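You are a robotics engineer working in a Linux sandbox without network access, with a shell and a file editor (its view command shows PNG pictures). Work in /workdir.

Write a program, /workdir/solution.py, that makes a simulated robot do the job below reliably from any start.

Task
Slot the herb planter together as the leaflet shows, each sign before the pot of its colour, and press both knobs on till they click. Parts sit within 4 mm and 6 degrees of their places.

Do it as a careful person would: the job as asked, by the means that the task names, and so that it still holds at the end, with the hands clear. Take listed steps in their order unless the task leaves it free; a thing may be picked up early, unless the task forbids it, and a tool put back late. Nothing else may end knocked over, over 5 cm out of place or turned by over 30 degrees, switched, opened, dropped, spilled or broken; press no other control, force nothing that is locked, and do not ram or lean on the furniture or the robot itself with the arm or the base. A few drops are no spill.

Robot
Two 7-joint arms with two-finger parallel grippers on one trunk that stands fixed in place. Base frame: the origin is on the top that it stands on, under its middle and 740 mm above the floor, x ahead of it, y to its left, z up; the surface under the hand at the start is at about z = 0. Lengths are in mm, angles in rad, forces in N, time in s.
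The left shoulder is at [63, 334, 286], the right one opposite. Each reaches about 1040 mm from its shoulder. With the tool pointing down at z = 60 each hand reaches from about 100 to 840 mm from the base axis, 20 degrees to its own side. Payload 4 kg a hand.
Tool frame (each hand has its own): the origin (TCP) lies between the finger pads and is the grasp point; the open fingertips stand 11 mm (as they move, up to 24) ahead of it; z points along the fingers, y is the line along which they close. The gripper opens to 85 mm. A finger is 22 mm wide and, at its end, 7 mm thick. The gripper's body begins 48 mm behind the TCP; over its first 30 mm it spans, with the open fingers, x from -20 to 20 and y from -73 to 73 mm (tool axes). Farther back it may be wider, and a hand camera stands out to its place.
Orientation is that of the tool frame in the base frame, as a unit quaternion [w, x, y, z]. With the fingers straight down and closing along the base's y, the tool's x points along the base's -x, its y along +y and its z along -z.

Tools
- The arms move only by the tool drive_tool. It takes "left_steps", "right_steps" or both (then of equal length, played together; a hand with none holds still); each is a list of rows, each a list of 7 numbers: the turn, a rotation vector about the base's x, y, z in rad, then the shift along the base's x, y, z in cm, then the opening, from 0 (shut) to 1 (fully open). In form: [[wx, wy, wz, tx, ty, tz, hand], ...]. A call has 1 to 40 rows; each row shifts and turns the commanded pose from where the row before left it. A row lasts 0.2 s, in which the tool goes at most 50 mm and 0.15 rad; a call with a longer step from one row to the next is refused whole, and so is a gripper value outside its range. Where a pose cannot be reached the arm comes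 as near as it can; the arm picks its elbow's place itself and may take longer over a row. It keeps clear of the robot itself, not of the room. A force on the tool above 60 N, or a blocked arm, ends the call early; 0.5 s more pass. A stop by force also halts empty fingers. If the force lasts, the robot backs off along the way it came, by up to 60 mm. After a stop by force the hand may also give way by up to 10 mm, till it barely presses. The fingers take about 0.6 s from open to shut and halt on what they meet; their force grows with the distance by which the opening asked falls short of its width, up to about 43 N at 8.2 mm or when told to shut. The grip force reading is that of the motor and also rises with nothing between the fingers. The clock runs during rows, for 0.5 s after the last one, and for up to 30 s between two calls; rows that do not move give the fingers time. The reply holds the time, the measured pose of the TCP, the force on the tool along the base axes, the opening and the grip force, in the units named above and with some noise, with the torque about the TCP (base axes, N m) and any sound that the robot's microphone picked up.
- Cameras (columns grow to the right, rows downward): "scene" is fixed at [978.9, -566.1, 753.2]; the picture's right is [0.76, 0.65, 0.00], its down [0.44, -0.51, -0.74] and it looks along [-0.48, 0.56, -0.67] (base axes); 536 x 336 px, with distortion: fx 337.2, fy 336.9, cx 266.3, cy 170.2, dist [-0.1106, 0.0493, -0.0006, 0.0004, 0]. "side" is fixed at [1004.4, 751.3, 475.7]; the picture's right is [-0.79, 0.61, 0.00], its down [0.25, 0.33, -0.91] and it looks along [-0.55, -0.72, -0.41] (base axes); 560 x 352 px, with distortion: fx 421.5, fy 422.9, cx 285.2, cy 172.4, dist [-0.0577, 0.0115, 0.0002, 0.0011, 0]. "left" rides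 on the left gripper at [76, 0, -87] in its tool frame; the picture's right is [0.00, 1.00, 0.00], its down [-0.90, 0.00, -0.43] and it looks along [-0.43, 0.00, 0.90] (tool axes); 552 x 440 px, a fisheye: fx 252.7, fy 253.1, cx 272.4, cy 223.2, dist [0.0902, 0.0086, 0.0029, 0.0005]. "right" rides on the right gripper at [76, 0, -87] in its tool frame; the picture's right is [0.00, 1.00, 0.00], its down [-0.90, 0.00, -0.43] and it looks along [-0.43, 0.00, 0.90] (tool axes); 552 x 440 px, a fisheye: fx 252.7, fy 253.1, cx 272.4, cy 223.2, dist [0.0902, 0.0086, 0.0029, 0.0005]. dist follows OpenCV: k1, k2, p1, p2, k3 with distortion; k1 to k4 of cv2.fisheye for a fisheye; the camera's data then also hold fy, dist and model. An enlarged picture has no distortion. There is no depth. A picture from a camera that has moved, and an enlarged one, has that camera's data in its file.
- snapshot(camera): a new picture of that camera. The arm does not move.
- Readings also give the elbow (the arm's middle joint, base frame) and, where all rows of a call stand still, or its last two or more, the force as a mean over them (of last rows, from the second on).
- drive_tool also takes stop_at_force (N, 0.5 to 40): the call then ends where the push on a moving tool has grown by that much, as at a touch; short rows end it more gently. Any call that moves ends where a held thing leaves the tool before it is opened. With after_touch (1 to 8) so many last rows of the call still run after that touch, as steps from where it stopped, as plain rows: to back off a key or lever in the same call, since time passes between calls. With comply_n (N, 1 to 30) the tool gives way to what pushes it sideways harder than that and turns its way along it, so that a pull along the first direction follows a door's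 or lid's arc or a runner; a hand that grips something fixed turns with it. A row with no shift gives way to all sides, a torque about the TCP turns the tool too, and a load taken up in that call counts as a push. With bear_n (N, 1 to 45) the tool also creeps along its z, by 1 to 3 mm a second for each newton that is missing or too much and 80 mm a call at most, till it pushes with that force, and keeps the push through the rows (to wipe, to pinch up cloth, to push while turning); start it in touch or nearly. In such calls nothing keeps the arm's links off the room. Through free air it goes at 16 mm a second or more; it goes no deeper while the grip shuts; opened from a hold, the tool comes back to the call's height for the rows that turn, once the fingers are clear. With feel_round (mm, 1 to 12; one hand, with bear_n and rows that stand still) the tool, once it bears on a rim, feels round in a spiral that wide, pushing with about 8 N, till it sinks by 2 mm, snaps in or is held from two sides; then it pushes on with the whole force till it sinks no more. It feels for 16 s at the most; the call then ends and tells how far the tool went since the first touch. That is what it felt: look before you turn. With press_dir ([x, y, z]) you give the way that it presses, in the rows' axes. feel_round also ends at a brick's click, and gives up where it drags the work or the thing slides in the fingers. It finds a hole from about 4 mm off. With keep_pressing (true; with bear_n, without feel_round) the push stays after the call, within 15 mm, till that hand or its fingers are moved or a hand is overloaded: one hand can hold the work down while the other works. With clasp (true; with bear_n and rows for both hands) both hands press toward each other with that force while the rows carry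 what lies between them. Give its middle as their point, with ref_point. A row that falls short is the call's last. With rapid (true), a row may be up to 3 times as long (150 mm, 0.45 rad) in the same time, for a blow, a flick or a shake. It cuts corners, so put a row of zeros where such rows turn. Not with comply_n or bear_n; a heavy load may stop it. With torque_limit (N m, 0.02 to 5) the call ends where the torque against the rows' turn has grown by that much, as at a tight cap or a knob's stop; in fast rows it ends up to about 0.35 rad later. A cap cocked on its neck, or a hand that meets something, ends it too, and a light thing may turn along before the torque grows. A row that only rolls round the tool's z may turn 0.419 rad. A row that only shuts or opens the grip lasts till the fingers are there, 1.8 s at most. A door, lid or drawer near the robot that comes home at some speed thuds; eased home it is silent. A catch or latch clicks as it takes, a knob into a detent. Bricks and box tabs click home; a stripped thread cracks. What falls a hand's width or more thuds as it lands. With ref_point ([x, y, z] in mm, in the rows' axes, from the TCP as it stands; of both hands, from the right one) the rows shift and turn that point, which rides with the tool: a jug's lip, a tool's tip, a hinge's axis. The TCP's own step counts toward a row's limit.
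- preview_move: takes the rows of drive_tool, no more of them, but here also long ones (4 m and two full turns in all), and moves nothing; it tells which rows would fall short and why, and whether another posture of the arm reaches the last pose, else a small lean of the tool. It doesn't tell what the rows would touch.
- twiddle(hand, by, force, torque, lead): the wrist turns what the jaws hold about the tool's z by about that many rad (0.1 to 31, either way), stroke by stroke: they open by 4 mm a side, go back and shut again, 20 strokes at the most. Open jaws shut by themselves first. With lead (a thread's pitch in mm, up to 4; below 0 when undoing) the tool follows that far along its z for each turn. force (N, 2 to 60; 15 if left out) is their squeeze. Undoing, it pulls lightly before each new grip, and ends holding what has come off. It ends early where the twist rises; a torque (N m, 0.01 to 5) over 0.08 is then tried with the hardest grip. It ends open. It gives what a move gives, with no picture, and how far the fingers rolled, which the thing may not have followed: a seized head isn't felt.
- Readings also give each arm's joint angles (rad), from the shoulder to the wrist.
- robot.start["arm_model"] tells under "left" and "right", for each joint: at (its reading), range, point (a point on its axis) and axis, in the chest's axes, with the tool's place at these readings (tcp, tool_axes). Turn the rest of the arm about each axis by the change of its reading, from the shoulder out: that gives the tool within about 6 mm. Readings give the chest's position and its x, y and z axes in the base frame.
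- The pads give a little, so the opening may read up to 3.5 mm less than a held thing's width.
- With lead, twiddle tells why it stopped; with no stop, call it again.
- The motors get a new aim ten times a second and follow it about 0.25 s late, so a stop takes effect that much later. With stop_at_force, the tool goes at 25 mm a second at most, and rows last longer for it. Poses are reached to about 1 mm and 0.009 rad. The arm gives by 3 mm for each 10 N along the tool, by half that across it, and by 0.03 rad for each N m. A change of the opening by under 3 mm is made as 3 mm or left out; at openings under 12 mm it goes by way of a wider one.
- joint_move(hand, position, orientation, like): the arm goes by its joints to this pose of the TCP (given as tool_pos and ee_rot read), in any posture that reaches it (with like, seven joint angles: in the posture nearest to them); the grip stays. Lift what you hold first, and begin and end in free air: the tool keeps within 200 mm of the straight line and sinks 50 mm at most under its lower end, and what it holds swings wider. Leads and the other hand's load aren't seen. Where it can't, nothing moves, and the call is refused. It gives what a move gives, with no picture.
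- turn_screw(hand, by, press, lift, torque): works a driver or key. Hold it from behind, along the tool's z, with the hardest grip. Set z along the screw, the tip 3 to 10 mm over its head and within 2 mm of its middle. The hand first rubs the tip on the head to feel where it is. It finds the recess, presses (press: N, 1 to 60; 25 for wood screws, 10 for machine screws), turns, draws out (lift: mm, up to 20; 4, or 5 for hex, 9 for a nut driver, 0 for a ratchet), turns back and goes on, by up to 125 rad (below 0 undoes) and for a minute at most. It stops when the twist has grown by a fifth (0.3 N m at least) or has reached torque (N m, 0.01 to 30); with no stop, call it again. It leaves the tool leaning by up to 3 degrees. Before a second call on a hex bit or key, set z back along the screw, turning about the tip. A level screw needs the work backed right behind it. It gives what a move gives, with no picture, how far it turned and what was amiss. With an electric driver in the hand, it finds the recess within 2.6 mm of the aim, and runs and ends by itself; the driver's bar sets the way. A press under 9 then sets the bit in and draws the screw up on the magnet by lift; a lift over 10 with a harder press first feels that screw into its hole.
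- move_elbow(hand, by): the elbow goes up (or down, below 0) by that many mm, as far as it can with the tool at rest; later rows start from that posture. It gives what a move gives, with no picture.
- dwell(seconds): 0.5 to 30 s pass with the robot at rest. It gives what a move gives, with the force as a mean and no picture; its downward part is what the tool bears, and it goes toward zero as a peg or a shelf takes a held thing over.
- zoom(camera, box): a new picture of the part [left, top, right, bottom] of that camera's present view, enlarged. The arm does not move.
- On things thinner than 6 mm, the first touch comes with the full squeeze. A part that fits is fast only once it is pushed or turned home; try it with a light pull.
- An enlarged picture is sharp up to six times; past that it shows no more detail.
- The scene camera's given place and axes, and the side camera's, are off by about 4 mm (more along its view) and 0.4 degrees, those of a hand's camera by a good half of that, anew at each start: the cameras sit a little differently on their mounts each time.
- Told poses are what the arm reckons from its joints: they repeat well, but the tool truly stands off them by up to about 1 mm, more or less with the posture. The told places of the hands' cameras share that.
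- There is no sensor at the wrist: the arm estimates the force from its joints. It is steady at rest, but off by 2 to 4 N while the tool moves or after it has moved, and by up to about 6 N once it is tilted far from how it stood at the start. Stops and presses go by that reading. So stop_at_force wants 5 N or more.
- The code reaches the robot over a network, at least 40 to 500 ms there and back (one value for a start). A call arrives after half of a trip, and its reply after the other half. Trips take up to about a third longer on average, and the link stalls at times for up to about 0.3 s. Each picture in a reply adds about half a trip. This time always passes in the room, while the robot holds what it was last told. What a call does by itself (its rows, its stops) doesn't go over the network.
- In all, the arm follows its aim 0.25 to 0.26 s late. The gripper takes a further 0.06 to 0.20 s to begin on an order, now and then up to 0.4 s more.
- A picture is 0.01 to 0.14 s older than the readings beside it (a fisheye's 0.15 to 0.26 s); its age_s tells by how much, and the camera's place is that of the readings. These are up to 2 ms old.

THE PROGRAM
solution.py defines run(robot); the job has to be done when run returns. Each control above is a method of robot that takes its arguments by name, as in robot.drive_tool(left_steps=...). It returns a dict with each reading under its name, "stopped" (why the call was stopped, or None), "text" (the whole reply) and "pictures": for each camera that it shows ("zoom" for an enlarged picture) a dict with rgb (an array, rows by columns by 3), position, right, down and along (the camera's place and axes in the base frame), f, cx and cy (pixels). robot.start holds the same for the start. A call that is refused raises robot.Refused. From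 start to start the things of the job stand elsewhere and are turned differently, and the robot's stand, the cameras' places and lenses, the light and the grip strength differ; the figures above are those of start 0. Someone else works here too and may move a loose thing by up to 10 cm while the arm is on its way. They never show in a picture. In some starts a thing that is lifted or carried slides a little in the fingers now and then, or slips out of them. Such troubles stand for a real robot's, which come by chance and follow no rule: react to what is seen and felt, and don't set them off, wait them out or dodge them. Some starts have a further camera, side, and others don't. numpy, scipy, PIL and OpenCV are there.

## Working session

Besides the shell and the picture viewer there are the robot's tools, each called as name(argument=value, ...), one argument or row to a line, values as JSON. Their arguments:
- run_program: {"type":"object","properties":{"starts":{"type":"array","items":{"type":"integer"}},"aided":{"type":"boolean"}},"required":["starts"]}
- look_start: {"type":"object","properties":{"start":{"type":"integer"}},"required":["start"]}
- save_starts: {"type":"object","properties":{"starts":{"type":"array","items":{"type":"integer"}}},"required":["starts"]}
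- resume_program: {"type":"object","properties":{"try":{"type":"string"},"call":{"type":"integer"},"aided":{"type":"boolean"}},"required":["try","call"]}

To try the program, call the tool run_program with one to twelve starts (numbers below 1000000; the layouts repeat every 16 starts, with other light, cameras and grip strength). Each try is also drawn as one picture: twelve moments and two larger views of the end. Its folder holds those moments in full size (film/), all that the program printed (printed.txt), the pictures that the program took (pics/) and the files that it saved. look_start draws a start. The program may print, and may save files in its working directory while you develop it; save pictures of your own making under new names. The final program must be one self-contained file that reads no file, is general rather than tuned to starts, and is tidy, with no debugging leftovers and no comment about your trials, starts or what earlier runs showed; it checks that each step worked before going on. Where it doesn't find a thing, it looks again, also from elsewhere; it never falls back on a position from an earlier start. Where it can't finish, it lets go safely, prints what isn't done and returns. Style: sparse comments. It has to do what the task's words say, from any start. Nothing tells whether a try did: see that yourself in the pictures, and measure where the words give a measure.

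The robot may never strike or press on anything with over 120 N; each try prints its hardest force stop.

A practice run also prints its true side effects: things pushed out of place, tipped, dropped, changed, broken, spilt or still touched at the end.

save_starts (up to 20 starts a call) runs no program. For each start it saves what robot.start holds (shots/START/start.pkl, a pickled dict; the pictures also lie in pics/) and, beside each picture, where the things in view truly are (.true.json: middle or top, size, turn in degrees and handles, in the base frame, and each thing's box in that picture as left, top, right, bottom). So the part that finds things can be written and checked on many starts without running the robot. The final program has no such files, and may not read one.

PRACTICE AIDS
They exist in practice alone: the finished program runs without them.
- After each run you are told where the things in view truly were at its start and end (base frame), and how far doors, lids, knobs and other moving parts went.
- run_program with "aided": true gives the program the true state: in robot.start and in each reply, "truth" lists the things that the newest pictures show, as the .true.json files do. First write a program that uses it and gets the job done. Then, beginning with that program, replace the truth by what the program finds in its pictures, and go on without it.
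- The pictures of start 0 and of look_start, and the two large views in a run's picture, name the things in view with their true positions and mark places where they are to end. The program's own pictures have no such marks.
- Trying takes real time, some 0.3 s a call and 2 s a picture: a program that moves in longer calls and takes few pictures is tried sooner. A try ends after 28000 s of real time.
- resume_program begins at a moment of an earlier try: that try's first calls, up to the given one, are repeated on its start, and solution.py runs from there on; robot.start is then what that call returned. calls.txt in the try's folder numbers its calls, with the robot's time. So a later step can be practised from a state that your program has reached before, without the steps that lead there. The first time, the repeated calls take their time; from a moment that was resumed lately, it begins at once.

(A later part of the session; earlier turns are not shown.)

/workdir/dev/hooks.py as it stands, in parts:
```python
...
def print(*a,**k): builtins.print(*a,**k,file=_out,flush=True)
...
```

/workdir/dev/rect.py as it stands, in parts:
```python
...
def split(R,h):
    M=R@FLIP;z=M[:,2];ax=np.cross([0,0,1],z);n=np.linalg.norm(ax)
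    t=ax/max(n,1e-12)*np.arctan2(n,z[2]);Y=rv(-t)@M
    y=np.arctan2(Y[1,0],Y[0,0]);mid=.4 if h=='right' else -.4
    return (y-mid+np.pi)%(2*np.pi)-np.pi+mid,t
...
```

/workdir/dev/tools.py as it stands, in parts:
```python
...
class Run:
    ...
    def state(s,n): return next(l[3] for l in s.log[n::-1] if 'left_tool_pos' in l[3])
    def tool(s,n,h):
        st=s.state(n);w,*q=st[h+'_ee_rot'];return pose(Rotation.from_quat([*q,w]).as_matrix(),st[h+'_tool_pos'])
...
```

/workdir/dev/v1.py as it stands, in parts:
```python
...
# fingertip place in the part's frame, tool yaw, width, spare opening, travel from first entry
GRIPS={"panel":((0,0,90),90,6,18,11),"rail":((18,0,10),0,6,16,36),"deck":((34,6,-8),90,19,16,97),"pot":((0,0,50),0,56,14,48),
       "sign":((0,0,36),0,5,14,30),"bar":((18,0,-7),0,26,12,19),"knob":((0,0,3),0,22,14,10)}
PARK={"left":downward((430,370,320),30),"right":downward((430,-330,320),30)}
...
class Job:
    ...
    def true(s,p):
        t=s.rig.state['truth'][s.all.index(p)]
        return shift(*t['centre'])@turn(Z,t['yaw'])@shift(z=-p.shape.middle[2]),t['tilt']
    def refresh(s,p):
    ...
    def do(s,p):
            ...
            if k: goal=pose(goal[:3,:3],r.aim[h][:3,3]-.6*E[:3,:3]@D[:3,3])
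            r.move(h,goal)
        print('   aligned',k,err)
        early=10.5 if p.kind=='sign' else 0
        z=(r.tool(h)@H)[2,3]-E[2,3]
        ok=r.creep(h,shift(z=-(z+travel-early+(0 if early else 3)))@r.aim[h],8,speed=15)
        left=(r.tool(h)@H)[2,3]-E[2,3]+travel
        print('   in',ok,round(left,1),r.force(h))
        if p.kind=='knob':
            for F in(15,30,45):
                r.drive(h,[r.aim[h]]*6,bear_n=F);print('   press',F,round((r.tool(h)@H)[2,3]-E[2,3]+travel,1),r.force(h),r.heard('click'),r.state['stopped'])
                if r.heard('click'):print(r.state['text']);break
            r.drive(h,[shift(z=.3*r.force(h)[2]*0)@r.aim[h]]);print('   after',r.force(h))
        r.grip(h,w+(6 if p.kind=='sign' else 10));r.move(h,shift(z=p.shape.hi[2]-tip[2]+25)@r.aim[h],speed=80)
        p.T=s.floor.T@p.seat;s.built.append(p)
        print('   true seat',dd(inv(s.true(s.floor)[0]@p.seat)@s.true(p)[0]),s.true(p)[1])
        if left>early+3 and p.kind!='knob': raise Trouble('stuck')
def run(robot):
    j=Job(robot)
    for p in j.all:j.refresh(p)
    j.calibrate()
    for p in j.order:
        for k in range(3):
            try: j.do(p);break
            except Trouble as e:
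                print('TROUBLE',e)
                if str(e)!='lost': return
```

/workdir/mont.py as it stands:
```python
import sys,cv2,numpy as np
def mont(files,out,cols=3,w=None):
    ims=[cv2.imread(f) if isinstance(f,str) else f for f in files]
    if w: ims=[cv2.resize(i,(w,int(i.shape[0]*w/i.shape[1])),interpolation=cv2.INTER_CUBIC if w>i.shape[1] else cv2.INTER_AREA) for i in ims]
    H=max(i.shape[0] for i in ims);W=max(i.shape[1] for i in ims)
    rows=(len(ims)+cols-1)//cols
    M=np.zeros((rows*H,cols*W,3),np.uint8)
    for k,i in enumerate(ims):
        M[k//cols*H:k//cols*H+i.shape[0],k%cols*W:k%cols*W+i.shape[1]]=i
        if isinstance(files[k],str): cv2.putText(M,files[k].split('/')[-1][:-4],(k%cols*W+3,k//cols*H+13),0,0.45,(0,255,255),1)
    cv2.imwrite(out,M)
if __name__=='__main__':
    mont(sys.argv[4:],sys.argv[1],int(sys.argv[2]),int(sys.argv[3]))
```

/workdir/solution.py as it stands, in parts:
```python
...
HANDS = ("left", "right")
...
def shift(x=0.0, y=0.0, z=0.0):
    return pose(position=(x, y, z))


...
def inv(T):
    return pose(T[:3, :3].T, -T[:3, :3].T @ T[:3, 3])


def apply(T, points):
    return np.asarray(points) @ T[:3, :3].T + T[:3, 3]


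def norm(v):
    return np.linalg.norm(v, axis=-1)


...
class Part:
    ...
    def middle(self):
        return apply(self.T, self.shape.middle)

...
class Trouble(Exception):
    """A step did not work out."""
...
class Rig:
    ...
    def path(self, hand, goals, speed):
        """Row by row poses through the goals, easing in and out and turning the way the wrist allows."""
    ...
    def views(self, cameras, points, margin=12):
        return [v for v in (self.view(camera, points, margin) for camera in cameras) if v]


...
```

```bash
cd /workdir; python3 - <<'E'
s=open('dev/v1.py').read()
s=s.replace("shift(z=-p.shape.middle[2]),t['tilt']","shift(z=-p.shape.hi[2]/2),t['tilt']").replace("(18,0,10)","(0,0,10)").replace("(18,0,-7)","(0,0,-7)")
s=s.replace("if str(e)!='lost': return","""if str(e)!='lost' and 'left the tool' not in (j.rig.state['stopped'] or ''): return
                j.rig.state=robot.dwell(seconds=3);j.rig.views(j.rig.fixed,j.true(p)[0][:3,3],150);j.rig.state=robot.dwell(seconds=3)
                if j.true(p)[1]>8:
                    if p.kind in('panel','deck'):return
                    break""")
s=s.replace("        if p.kind=='knob':\n            for F","        if 'left the tool' in (r.state['stopped'] or ''): raise Trouble('lost')\n        if p.kind=='knob':\n            for F")
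open('dev/v1.py','w').write(s)
E
cat > dev/events.py <<'E'
# lists what moved unheld, or slid in the fingers, in aided runs
exec(open('/workdir/dev/tools.py').read())
for a in sys.argv[1:]:
    r=Run(a);L=[l for l in r.log if 'left_tool_pos' in l[3]];print('==',os.path.basename(r.dir),L[-1][3]['t'],open(r.dir+'/out.txt').read().strip().split('\n')[-1][:80])
    for (m,_,_,a),(n,name,k,b) in zip(L,L[1:]):
        for i,(u,v) in enumerate(zip(a['truth'][:15],b['truth'])):
            c0,c1=np.array(u['centre']),np.array(v['centre'])
            if norm(c1-c0)<3:continue
            hs=[h for h in HANDS if a[h+'_grip_force']>10 and a[h+'_opening']>2 and norm(c0-a[h+'_tool_pos'])<110]
            if hs:
                h=hs[0];d=apply(inv(r.tool(n,h)),c1)-apply(inv(r.tool(m,h)),c0)
                if norm(d)>1.9 or abs(u['tilt']-v['tilt'])>1: print(f"  {n} t{b['t']:.0f} {i}:{u['name']}",'LOST' if b[h+'_opening']<2 else 'slid',d.round().astype(int),u['tilt'],v['tilt'],'mv',(np.array(b[h+'_tool_pos'])-a[h+'_tool_pos']).round().astype(int),c1 if norm(d)>30 else '')
            elif norm((c1-c0)[:2])>3: print(f"  {n} t{b['t']:.0f} {i}:{u['name']} MOVED",c0,c1,u['yaw'],v['yaw'],v['tilt'],'L',b['left_tool_pos'],'R',b['right_tool_pos'])
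E
cat src/[abc]*.py dev/v1.py dev/hooks.py > solution.py
```

```text
(no output)
```

run_program(
  starts=[0,1,3,4,5,6],
  aided=true,
)

```text
start 0: the program ran to its end; ended at 345 s after 182 calls; force stops 0; side effects: none; picture: runs/010_start0/film.png
truly, at the start (base frame, mm): planter floor middle [435.0, -26.0, 9.0], turned 90.0 degrees; end panel middle [427.0, 384.0, 81.0], turned 86.0 degrees; side rail middle [445.0, -304.0, 24.0], turned 89.0 degrees; end panel middle [431.0, 432.0, 81.0], turned 86.0 degrees; side rail middle [407.0, -303.0, 24.0], turned 89.0 degrees; planter deck middle [580.0, -307.0, 23.0], turned 89.0 degrees; handle bar middle [488.0, -305.0, 25.0], turned 89.0 degrees; herb pot middle [391.0, 226.0, 37.0], turned 86.0 degrees; basil sign middle [556.0, 210.0, 33.0], turned 86.0 degrees; herb pot middle [398.0, 314.0, 37.0], turned 86.0 degrees; thyme sign middle [548.0, 282.0, 33.0], turned 86.0 degrees; herb pot middle [470.0, 264.0, 37.0], turned 86.0 degrees; sage sign middle [567.0, 353.0, 33.0], turned 86.0 degrees; locking knob middle [642.0, 324.0, 9.0], turned -39.0 degrees; locking knob middle [539.0, 439.0, 15.0], turned 167.0 degrees; pot board middle [488.0, 317.0, 14.0], turned 86.0 degrees
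truly, at the end (base frame, mm): planter floor middle [435.0, -26.0, 9.0], turned 90.0 degrees; end panel middle [434.0, -136.0, 82.0], turned 90.0 degrees; side rail middle [394.0, -26.0, 42.0], turned 90.0 degrees; end panel middle [436.0, 84.0, 82.0], turned 90.0 degrees; side rail middle [476.0, -26.0, 42.0], turned 90.0 degrees; planter deck middle [435.0, -25.0, 63.0], turned 90.0 degrees; handle bar middle [487.0, -305.0, 25.0], turned 89.0 degrees; herb pot middle [428.0, -94.0, 49.0], turned 88.0 degrees; basil sign middle [556.0, 211.0, 33.0], turned 85.0 degrees; herb pot middle [397.0, 316.0, 37.0], turned 85.0 degrees; thyme sign middle [547.0, 284.0, 33.0], turned 85.0 degrees; herb pot middle [470.0, 266.0, 37.0], turned 85.0 degrees; sage sign middle [567.0, 355.0, 33.0], turned 85.0 degrees; locking knob middle [642.0, 324.0, 9.0], turned -39.0 degrees; locking knob middle [539.0, 440.0, 15.0], turned 167.0 degrees; planter leaflet middle [204.0, 35.0, 133.0], turned 95.0 degrees
real 378 s cpu 5 s TROUBLE the left hand did not get where it was sent

start 1: the program ran to its end; ended at 148 s after 106 calls; force stops 0; side effects: none; picture: runs/010_start1/film.png
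truly, at the start (base frame, mm): planter floor middle [495.0, 29.0, 9.0], turned 66.0 degrees; end panel middle [431.0, 381.0, 81.0], turned 93.0 degrees; side rail middle [445.0, -282.0, 24.0], turned 95.0 degrees; end panel middle [428.0, 429.0, 81.0], turned 93.0 degrees; side rail middle [407.0, -286.0, 24.0], turned 95.0 degrees; planter deck middle [579.0, -271.0, 23.0], turned 95.0 degrees; handle bar middle [488.0, -279.0, 25.0], turned 95.0 degrees; herb pot middle [415.0, 220.0, 37.0], turned 93.0 degrees; basil sign middle [581.0, 225.0, 33.0], turned 93.0 degrees; herb pot middle [411.0, 308.0, 37.0], turned 93.0 degrees; thyme sign middle [564.0, 296.0, 33.0], turned 93.0 degrees; herb pot middle [489.0, 268.0, 37.0], turned 93.0 degrees; sage sign middle [574.0, 368.0, 33.0], turned 93.0 degrees; locking knob middle [638.0, 394.0, 11.0], turned 116.0 degrees; locking knob middle [562.0, 427.0, 15.0], turned -142.0 degrees; pot board middle [500.0, 322.0, 14.0], turned 93.0 degrees
truly, at the end (base frame, mm): planter floor middle [496.0, 29.0, 9.0], turned 66.0 degrees; end panel middle [452.0, -72.0, 82.0], turned 66.0 degrees; side rail middle [459.0, 46.0, 42.0], turned 67.0 degrees; end panel middle [540.0, 130.0, 82.0], turned 66.0 degrees; side rail middle [406.0, -286.0, 24.0], turned 95.0 degrees; planter deck middle [579.0, -271.0, 23.0], turned 95.0 degrees; handle bar middle [487.0, -279.0, 25.0], turned 95.0 degrees; herb pot middle [415.0, 220.0, 37.0], turned 93.0 degrees; basil sign middle [581.0, 225.0, 33.0], turned 93.0 degrees; herb pot middle [411.0, 308.0, 37.0], turned 93.0 degrees; thyme sign middle [563.0, 296.0, 33.0], turned 93.0 degrees; herb pot middle [489.0, 268.0, 37.0], turned 93.0 degrees; sage sign middle [574.0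, 369.0, 33.0], turned 93.0 degrees; locking knob middle [638.0, 394.0, 11.0], turned 116.0 degrees; locking knob middle [562.0, 427.0, 15.0], turned -142.0 degrees; planter leaflet middle [216.0, 26.0, 133.0], turned 82.0 degrees
real 170 s cpu 3 s TROUBLE stuck

start 3: the program crashed; ended at 483 s after 315 calls; force stops 0; side effects: planter handle is still touched; picture: runs/010_start3/film.png
truly, at the start (base frame, mm): planter floor middle [525.0, 26.0, 9.0], turned 103.0 degrees; end panel middle [434.0, 377.0, 81.0], turned 90.0 degrees; side rail middle [423.0, -292.0, 24.0], turned 94.0 degrees; end panel middle [434.0, 425.0, 81.0], turned 90.0 degrees; side rail middle [385.0, -294.0, 24.0], turned 94.0 degrees; planter deck middle [558.0, -283.0, 23.0], turned 94.0 degrees; handle bar middle [466.0, -289.0, 25.0], turned 94.0 degrees; herb pot middle [410.0, 217.0, 37.0], turned 90.0 degrees; basil sign middle [576.0, 213.0, 33.0], turned 90.0 degrees; herb pot middle [410.0, 305.0, 37.0], turned 90.0 degrees; thyme sign middle [562.0, 285.0, 33.0], turned 90.0 degrees; herb pot middle [486.0, 261.0, 37.0], turned 90.0 degrees; sage sign middle [576.0, 357.0, 33.0], turned 90.0 degrees; locking knob middle [641.0, 450.0, 9.0], turned -6.0 degrees; locking knob middle [379.0, 460.0, 12.0], turned -90.0 degrees; planter leaflet middle [203.0, -13.0, 133.0], turned 95.0 degrees
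truly, at the end (base frame, mm): planter floor middle [525.0, 26.0, 9.0], turned 104.0 degrees; end panel middle [551.0, -81.0, 82.0], turned 104.0 degrees; side rail middle [485.0, 16.0, 42.0], turned 104.0 degrees; end panel middle [499.0, 133.0, 82.0], turned 104.0 degrees; side rail middle [565.0, 36.0, 42.0], turned 104.0 degrees; planter deck middle [525.0, 25.0, 63.0], turned 104.0 degrees; handle bar middle [464.0, -288.0, 189.0], turned 94.0 degrees; herb pot middle [536.0, -42.0, 49.0], turned 150.0 degrees; basil sign middle [571.0, -33.0, 63.0], turned 103.0 degrees; herb pot middle [519.0, 24.0, 49.0], turned 148.0 degrees; thyme sign middle [555.0, 33.0, 63.0], turned 104.0 degrees; herb pot middle [504.0, 90.0, 49.0], turned 150.0 degrees; sage sign middle [539.0, 99.0, 63.0], turned 104.0 degrees; locking knob middle [641.0, 450.0, 9.0], turned -6.0 degrees; locking knob middle [379.0, 460.0, 12.0], turned -91.0 degrees; rail board middle [497.0, -287.0, 10.0], turned 94.0 degrees
solution.py:433: RuntimeWarning: overflow encountered in matmul
  member.T = member.T @ D if self.frame is None else self.frame @ D @ inv(self.frame) @ member.T
solution.py:433: RuntimeWarning: invalid value encountered in matmul
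  member.T = member.T @ D if self.frame is None else self.frame @ D @ inv(self.frame) @ member.T
  s = (x.conj() * x).real
  r = _umath_linalg.det(a, signature=signature)
real 544 s cpu 10 s numpy.linalg.LinAlgError: SVD did not converge
Traceback (most recent call last):
  File "solution.py", line 753, in run
    try:_run(Spy(robot))
        ~~~~^^^^^^^^^^^^
  File "solution.py", line 724, in run
    try: j.do(p);break
         ~~~~^^^
  File "solution.py", line 689, in do
    E=s.entry(p);r.move(h,shift(z=185-E[2,3])@E@inv(H),speed=120);held()
                 ~~~~~~^^^^^^^^^^^^^^^^^^^^^^^^^^^^^^^^^^^^^^^^^^
  File "solution.py", line 557, in move
    done = self.drive(hand, self.path(hand, goals, speed) + [goals[-1]])
  File "solution.py", line 540, in drive
    rows = [np.r_[rotvec(b[:3, :3] @ a[:3, :3].T), (b - a)[:3, 3] / 10, self.jaws[hand] / 85].round(6).tolist()
                  ~~~~~~^^^^^^^^^^^^^^^^^^^^^^^^^
  File "solution.py", line 32, in rotvec
    return Rotation.from_matrix(R).as_rotvec()
           ~~~~~~~~~~~~~~~~~~~~^^^
  File "scipy/spatial/transform/_rotation.pyx", line 1159, in scipy.spatial.transform._rotation.Rotation.from_matrix
numpy.linalg.LinAlgError: SVD did not converge

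start 4: the program ran to its end; ended at 181 s after 129 calls; force stops 0; side effects: none; picture: runs/010_start4/film.png
truly, at the start (base frame, mm): planter floor middle [515.0, 5.0, 9.0], turned 114.0 degrees; end panel middle [491.0, 376.0, 81.0], turned 89.0 degrees; side rail middle [504.0, -314.0, 24.0], turned 98.0 degrees; end panel middle [491.0, 424.0, 81.0], turned 89.0 degrees; side rail middle [466.0, -319.0, 24.0], turned 98.0 degrees; planter deck middle [638.0, -295.0, 23.0], turned 98.0 degrees; handle bar middle [547.0, -308.0, 25.0], turned 98.0 degrees; herb pot middle [465.0, 216.0, 37.0], turned 89.0 degrees; basil sign middle [631.0, 210.0, 33.0], turned 89.0 degrees; herb pot middle [466.0, 304.0, 37.0], turned 89.0 degrees; thyme sign middle [618.0, 282.0, 33.0], turned 89.0 degrees; herb pot middle [541.0, 259.0, 37.0], turned 89.0 degrees; sage sign middle [633.0, 354.0, 33.0], turned 89.0 degrees; locking knob middle [682.0, 411.0, 15.0], turned 164.0 degrees; locking knob middle [585.0, 421.0, 15.0], turned 89.0 degrees; rail board middle [579.0, -303.0, 10.0], turned 98.0 degrees
truly, at the end (base frame, mm): planter floor middle [515.0, 5.0, 9.0], turned 114.0 degrees; end panel middle [560.0, -95.0, 82.0], turned 114.0 degrees; side rail middle [478.0, -11.0, 42.0], turned 114.0 degrees; end panel middle [471.0, 106.0, 82.0], turned 114.0 degrees; side rail middle [554.0, 21.0, 42.0], turned 114.0 degrees; planter deck middle [637.0, -295.0, 23.0], turned 98.0 degrees; handle bar middle [546.0, -308.0, 25.0], turned 98.0 degrees; herb pot middle [465.0, 217.0, 37.0], turned 89.0 degrees; basil sign middle [631.0, 210.0, 33.0], turned 89.0 degrees; herb pot middle [466.0, 305.0, 37.0], turned 89.0 degrees; thyme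 sign middle [618.0, 283.0, 33.0], turned 89.0 degrees; herb pot middle [541.0, 260.0, 37.0], turned 89.0 degrees; sage sign middle [633.0, 354.0, 33.0], turned 89.0 degrees; locking knob middle [682.0, 412.0, 15.0], turned 164.0 degrees; locking knob middle [585.0, 421.0, 15.0], turned 89.0 degrees; pot board middle [556.0, 313.0, 14.0], turned 89.0 degrees
real 211 s cpu 4 s TROUBLE stuck

start 5: the program crashed; ended at 452 s after 309 calls; force stops 0; side effects: planter handle is still touched; picture: runs/010_start5/film.png
truly, at the start (base frame, mm): planter floor middle [484.0, 20.0, 9.0], turned 91.0 degrees; end panel middle [434.0, 377.0, 81.0], turned 90.0 degrees; side rail middle [439.0, -272.0, 24.0], turned 93.0 degrees; end panel middle [434.0, 425.0, 81.0], turned 90.0 degrees; side rail middle [401.0, -274.0, 24.0], turned 93.0 degrees; planter deck middle [574.0, -265.0, 23.0], turned 93.0 degrees; handle bar middle [482.0, -270.0, 25.0], turned 93.0 degrees; herb pot middle [410.0, 217.0, 37.0], turned 90.0 degrees; basil sign middle [576.0, 213.0, 33.0], turned 90.0 degrees; herb pot middle [410.0, 305.0, 37.0], turned 90.0 degrees; thyme sign middle [562.0, 285.0, 33.0], turned 90.0 degrees; herb pot middle [486.0, 261.0, 37.0], turned 90.0 degrees; sage sign middle [576.0, 357.0, 33.0], turned 90.0 degrees; locking knob middle [425.0, 460.0, 12.0], turned 39.0 degrees; locking knob middle [641.0, 344.0, 11.0], turned -19.0 degrees; planter leaflet middle [207.0, 29.0, 133.0], turned 76.0 degrees
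truly, at the end (base frame, mm): planter floor middle [484.0, 20.0, 9.0], turned 91.0 degrees; end panel middle [486.0, -90.0, 82.0], turned 91.0 degrees; side rail middle [443.0, 19.0, 42.0], turned 91.0 degrees; end panel middle [482.0, 130.0, 82.0], turned 91.0 degrees; side rail middle [525.0, 21.0, 42.0], turned 91.0 degrees; planter deck middle [484.0, 20.0, 63.0], turned 91.0 degrees; handle bar middle [483.0, -270.0, 189.0], turned 93.0 degrees; herb pot middle [480.0, -48.0, 49.0], turned 137.0 degrees; basil sign middle [516.0, -47.0, 63.0], turned 92.0 degrees; herb pot middle [478.0, 20.0, 49.0], turned 139.0 degrees; thyme sign middle [515.0, 20.0, 63.0], turned 91.0 degrees; herb pot middle [476.0, 88.0, 49.0], turned 136.0 degrees; sage sign middle [513.0, 89.0, 63.0], turned 92.0 degrees; locking knob middle [425.0, 460.0, 12.0], turned 39.0 degrees; locking knob middle [641.0, 344.0, 11.0], turned -19.0 degrees; rail board middle [516.0, -268.0, 10.0], turned 93.0 degrees
ered in matmul
  member.T = member.T @ D if self.frame is None else self.frame @ D @ inv(self.frame) @ member.T
  s = (x.conj() * x).real
solution.py:40: RuntimeWarning: overflow encountered in matmul
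  return pose(T[:3, :3].T, -T[:3, :3].T @ T[:3, 3])
solution.py:52: RuntimeWarning: invalid value encountered in divide
  return v / np.maximum(norm(v), 1e-12)[..., None]
  r = _umath_linalg.det(a, signature=signature)
real 530 s cpu 10 s numpy.linalg.LinAlgError: SVD did not converge
Traceback (most recent call last):
  File "solution.py", line 753, in run
    try:_run(Spy(robot))
        ~~~~^^^^^^^^^^^^
  File "solution.py", line 724, in run
    try: j.do(p);break
         ~~~~^^^
  File "solution.py", line 689, in do
    E=s.entry(p);r.move(h,shift(z=185-E[2,3])@E@inv(H),speed=120);held()
                 ~~~~~~^^^^^^^^^^^^^^^^^^^^^^^^^^^^^^^^^^^^^^^^^^
  File "solution.py", line 557, in move
    done = self.drive(hand, self.path(hand, goals, speed) + [goals[-1]])
  File "solution.py", line 540, in drive
    rows = [np.r_[rotvec(b[:3, :3] @ a[:3, :3].T), (b - a)[:3, 3] / 10, self.jaws[hand] / 85].round(6).tolist()
                  ~~~~~~^^^^^^^^^^^^^^^^^^^^^^^^^
  File "solution.py", line 32, in rotvec
    return Rotation.from_matrix(R).as_rotvec()
           ~~~~~~~~~~~~~~~~~~~~^^^
  File "scipy/spatial/transform/_rotation.pyx", line 1159, in scipy.spatial.transform._rotation.Rotation.from_matrix
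numpy.linalg.LinAlgError: SVD did not converge

start 6: the program ran to its end; ended at 65 s after 35 calls; force stops 0; side effects: planter end0 is still touched; picture: runs/010_start6/film.png
truly, at the start (base frame, mm): planter floor middle [593.0, 12.0, 9.0], turned 93.0 degrees; end panel middle [489.0, 390.0, 81.0], turned 82.0 degrees; side rail middle [488.0, -285.0, 24.0], turned 91.0 degrees; end panel middle [496.0, 437.0, 81.0], turned 82.0 degrees; side rail middle [450.0, -285.0, 24.0], turned 91.0 degrees; planter deck middle [623.0, -282.0, 23.0], turned 91.0 degrees; handle bar middle [531.0, -284.0, 25.0], turned 91.0 degrees; herb pot middle [442.0, 235.0, 37.0], turned 82.0 degrees; basil sign middle [606.0, 207.0, 33.0], turned 82.0 degrees; herb pot middle [455.0, 322.0, 37.0], turned 82.0 degrees; thyme sign middle [602.0, 280.0, 33.0], turned 82.0 degrees; herb pot middle [524.0, 267.0, 37.0], turned 82.0 degrees; sage sign middle [627.0, 349.0, 33.0], turned 82.0 degrees; locking knob middle [683.0, 299.0, 12.0], turned 126.0 degrees; locking knob middle [572.0, 430.0, 15.0], turned 178.0 degrees; planter leaflet middle [228.0, -3.0, 133.0], turned 96.0 degrees
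truly, at the end (base frame, mm): planter floor middle [593.0, 12.0, 9.0], turned 93.0 degrees; end panel middle [592.0, -59.0, 261.0], turned 92.0 degrees; side rail middle [488.0, -285.0, 24.0], turned 91.0 degrees; end panel middle [496.0, 437.0, 81.0], turned 82.0 degrees; side rail middle [450.0, -285.0, 24.0], turned 91.0 degrees; planter deck middle [623.0, -282.0, 23.0], turned 91.0 degrees; handle bar middle [531.0, -284.0, 25.0], turned 91.0 degrees; herb pot middle [442.0, 235.0, 37.0], turned 82.0 degrees; basil sign middle [606.0, 207.0, 33.0], turned 82.0 degrees; herb pot middle [455.0, 322.0, 37.0], turned 82.0 degrees; thyme sign middle [602.0, 280.0, 33.0], turned 82.0 degrees; herb pot middle [524.0, 267.0, 37.0], turned 82.0 degrees; sage sign middle [627.0, 349.0, 33.0], turned 82.0 degrees; locking knob middle [683.0, 299.0, 12.0], turned 126.0 degrees; locking knob middle [572.0, 430.0, 15.0], turned 178.0 degrees; tape dispenser middle [200.0, -480.0, 156.0], turned 170.0 degrees
real 64 s cpu 1 s TROUBLE the left hand did not get where it was sent
```

```bash
cd /workdir; python3 dev/events.py $(seq 10 15) | sed 's/  */ /g'
```

```text
== 010_start5 451.5 numpy.linalg.LinAlgError: SVD did not converge
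 177 t268 9:herb pot MOVED [410. 305. 37.] [440. 313. 37.] 90.0 91.0 0 L [409.7, 305.3, 117.9] R [430.0, -329.4, 319.2]
 185 t280 11:herb pot slid [ 2 5 22] 7 0 mv [-1 -1 20] 
 241 t358 8:basil sign slid [-1 -1 0] 0 7 mv [ -1 -6 -24] 
 252 t368 8:basil sign slid [0 1 9] 1 0 mv [0 0 0] 
 275 t399 10:thyme sign slid [ 0 -1 10] 0 0 mv [0 0 0] 
 292 t426 12:sage sign slid [1 0 1] 0 5 mv [ -1 -5 -20] 
 298 t431 12:sage sign slid [ 1 0 11] 5 0 mv [0 0 0] Traceback (most recent call last):
  File "/workdir/dev/events.py", line 4, in <module>
    r=Run(a);L=[l for l in r.log if 'left_tool_pos' in l[3]];print('==',os.path.basename(r.dir),L[-1][3]['t'],open(r.dir+'/out.txt').read().strip().split('\n')[-1][:80])
  File "<string>", line 28, in __init__
IndexError: list index out of range
```

```bash
cd /workdir; ls; ls runs; wc -l src/*.py dev/*.py
```

```text
dev
mont.py
pics
runs
shots
show_truth.py
solution.py
src
start0
002_start1
003_start1
004_start1
005_start1
006_start0
007_start0
008_start0
009_start2
010_start0
010_start1
010_start3
010_start4
010_start5
010_start6
  301 src/a_shapes.py
  165 src/b_fit.py
  124 src/c_rig.py
   13 dev/events.py
   27 dev/hooks.py
    7 dev/log.py
   93 dev/rect.py
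   50 dev/tools.py
  141 dev/v1.py
   77 dev/x0.py
  998 total
```

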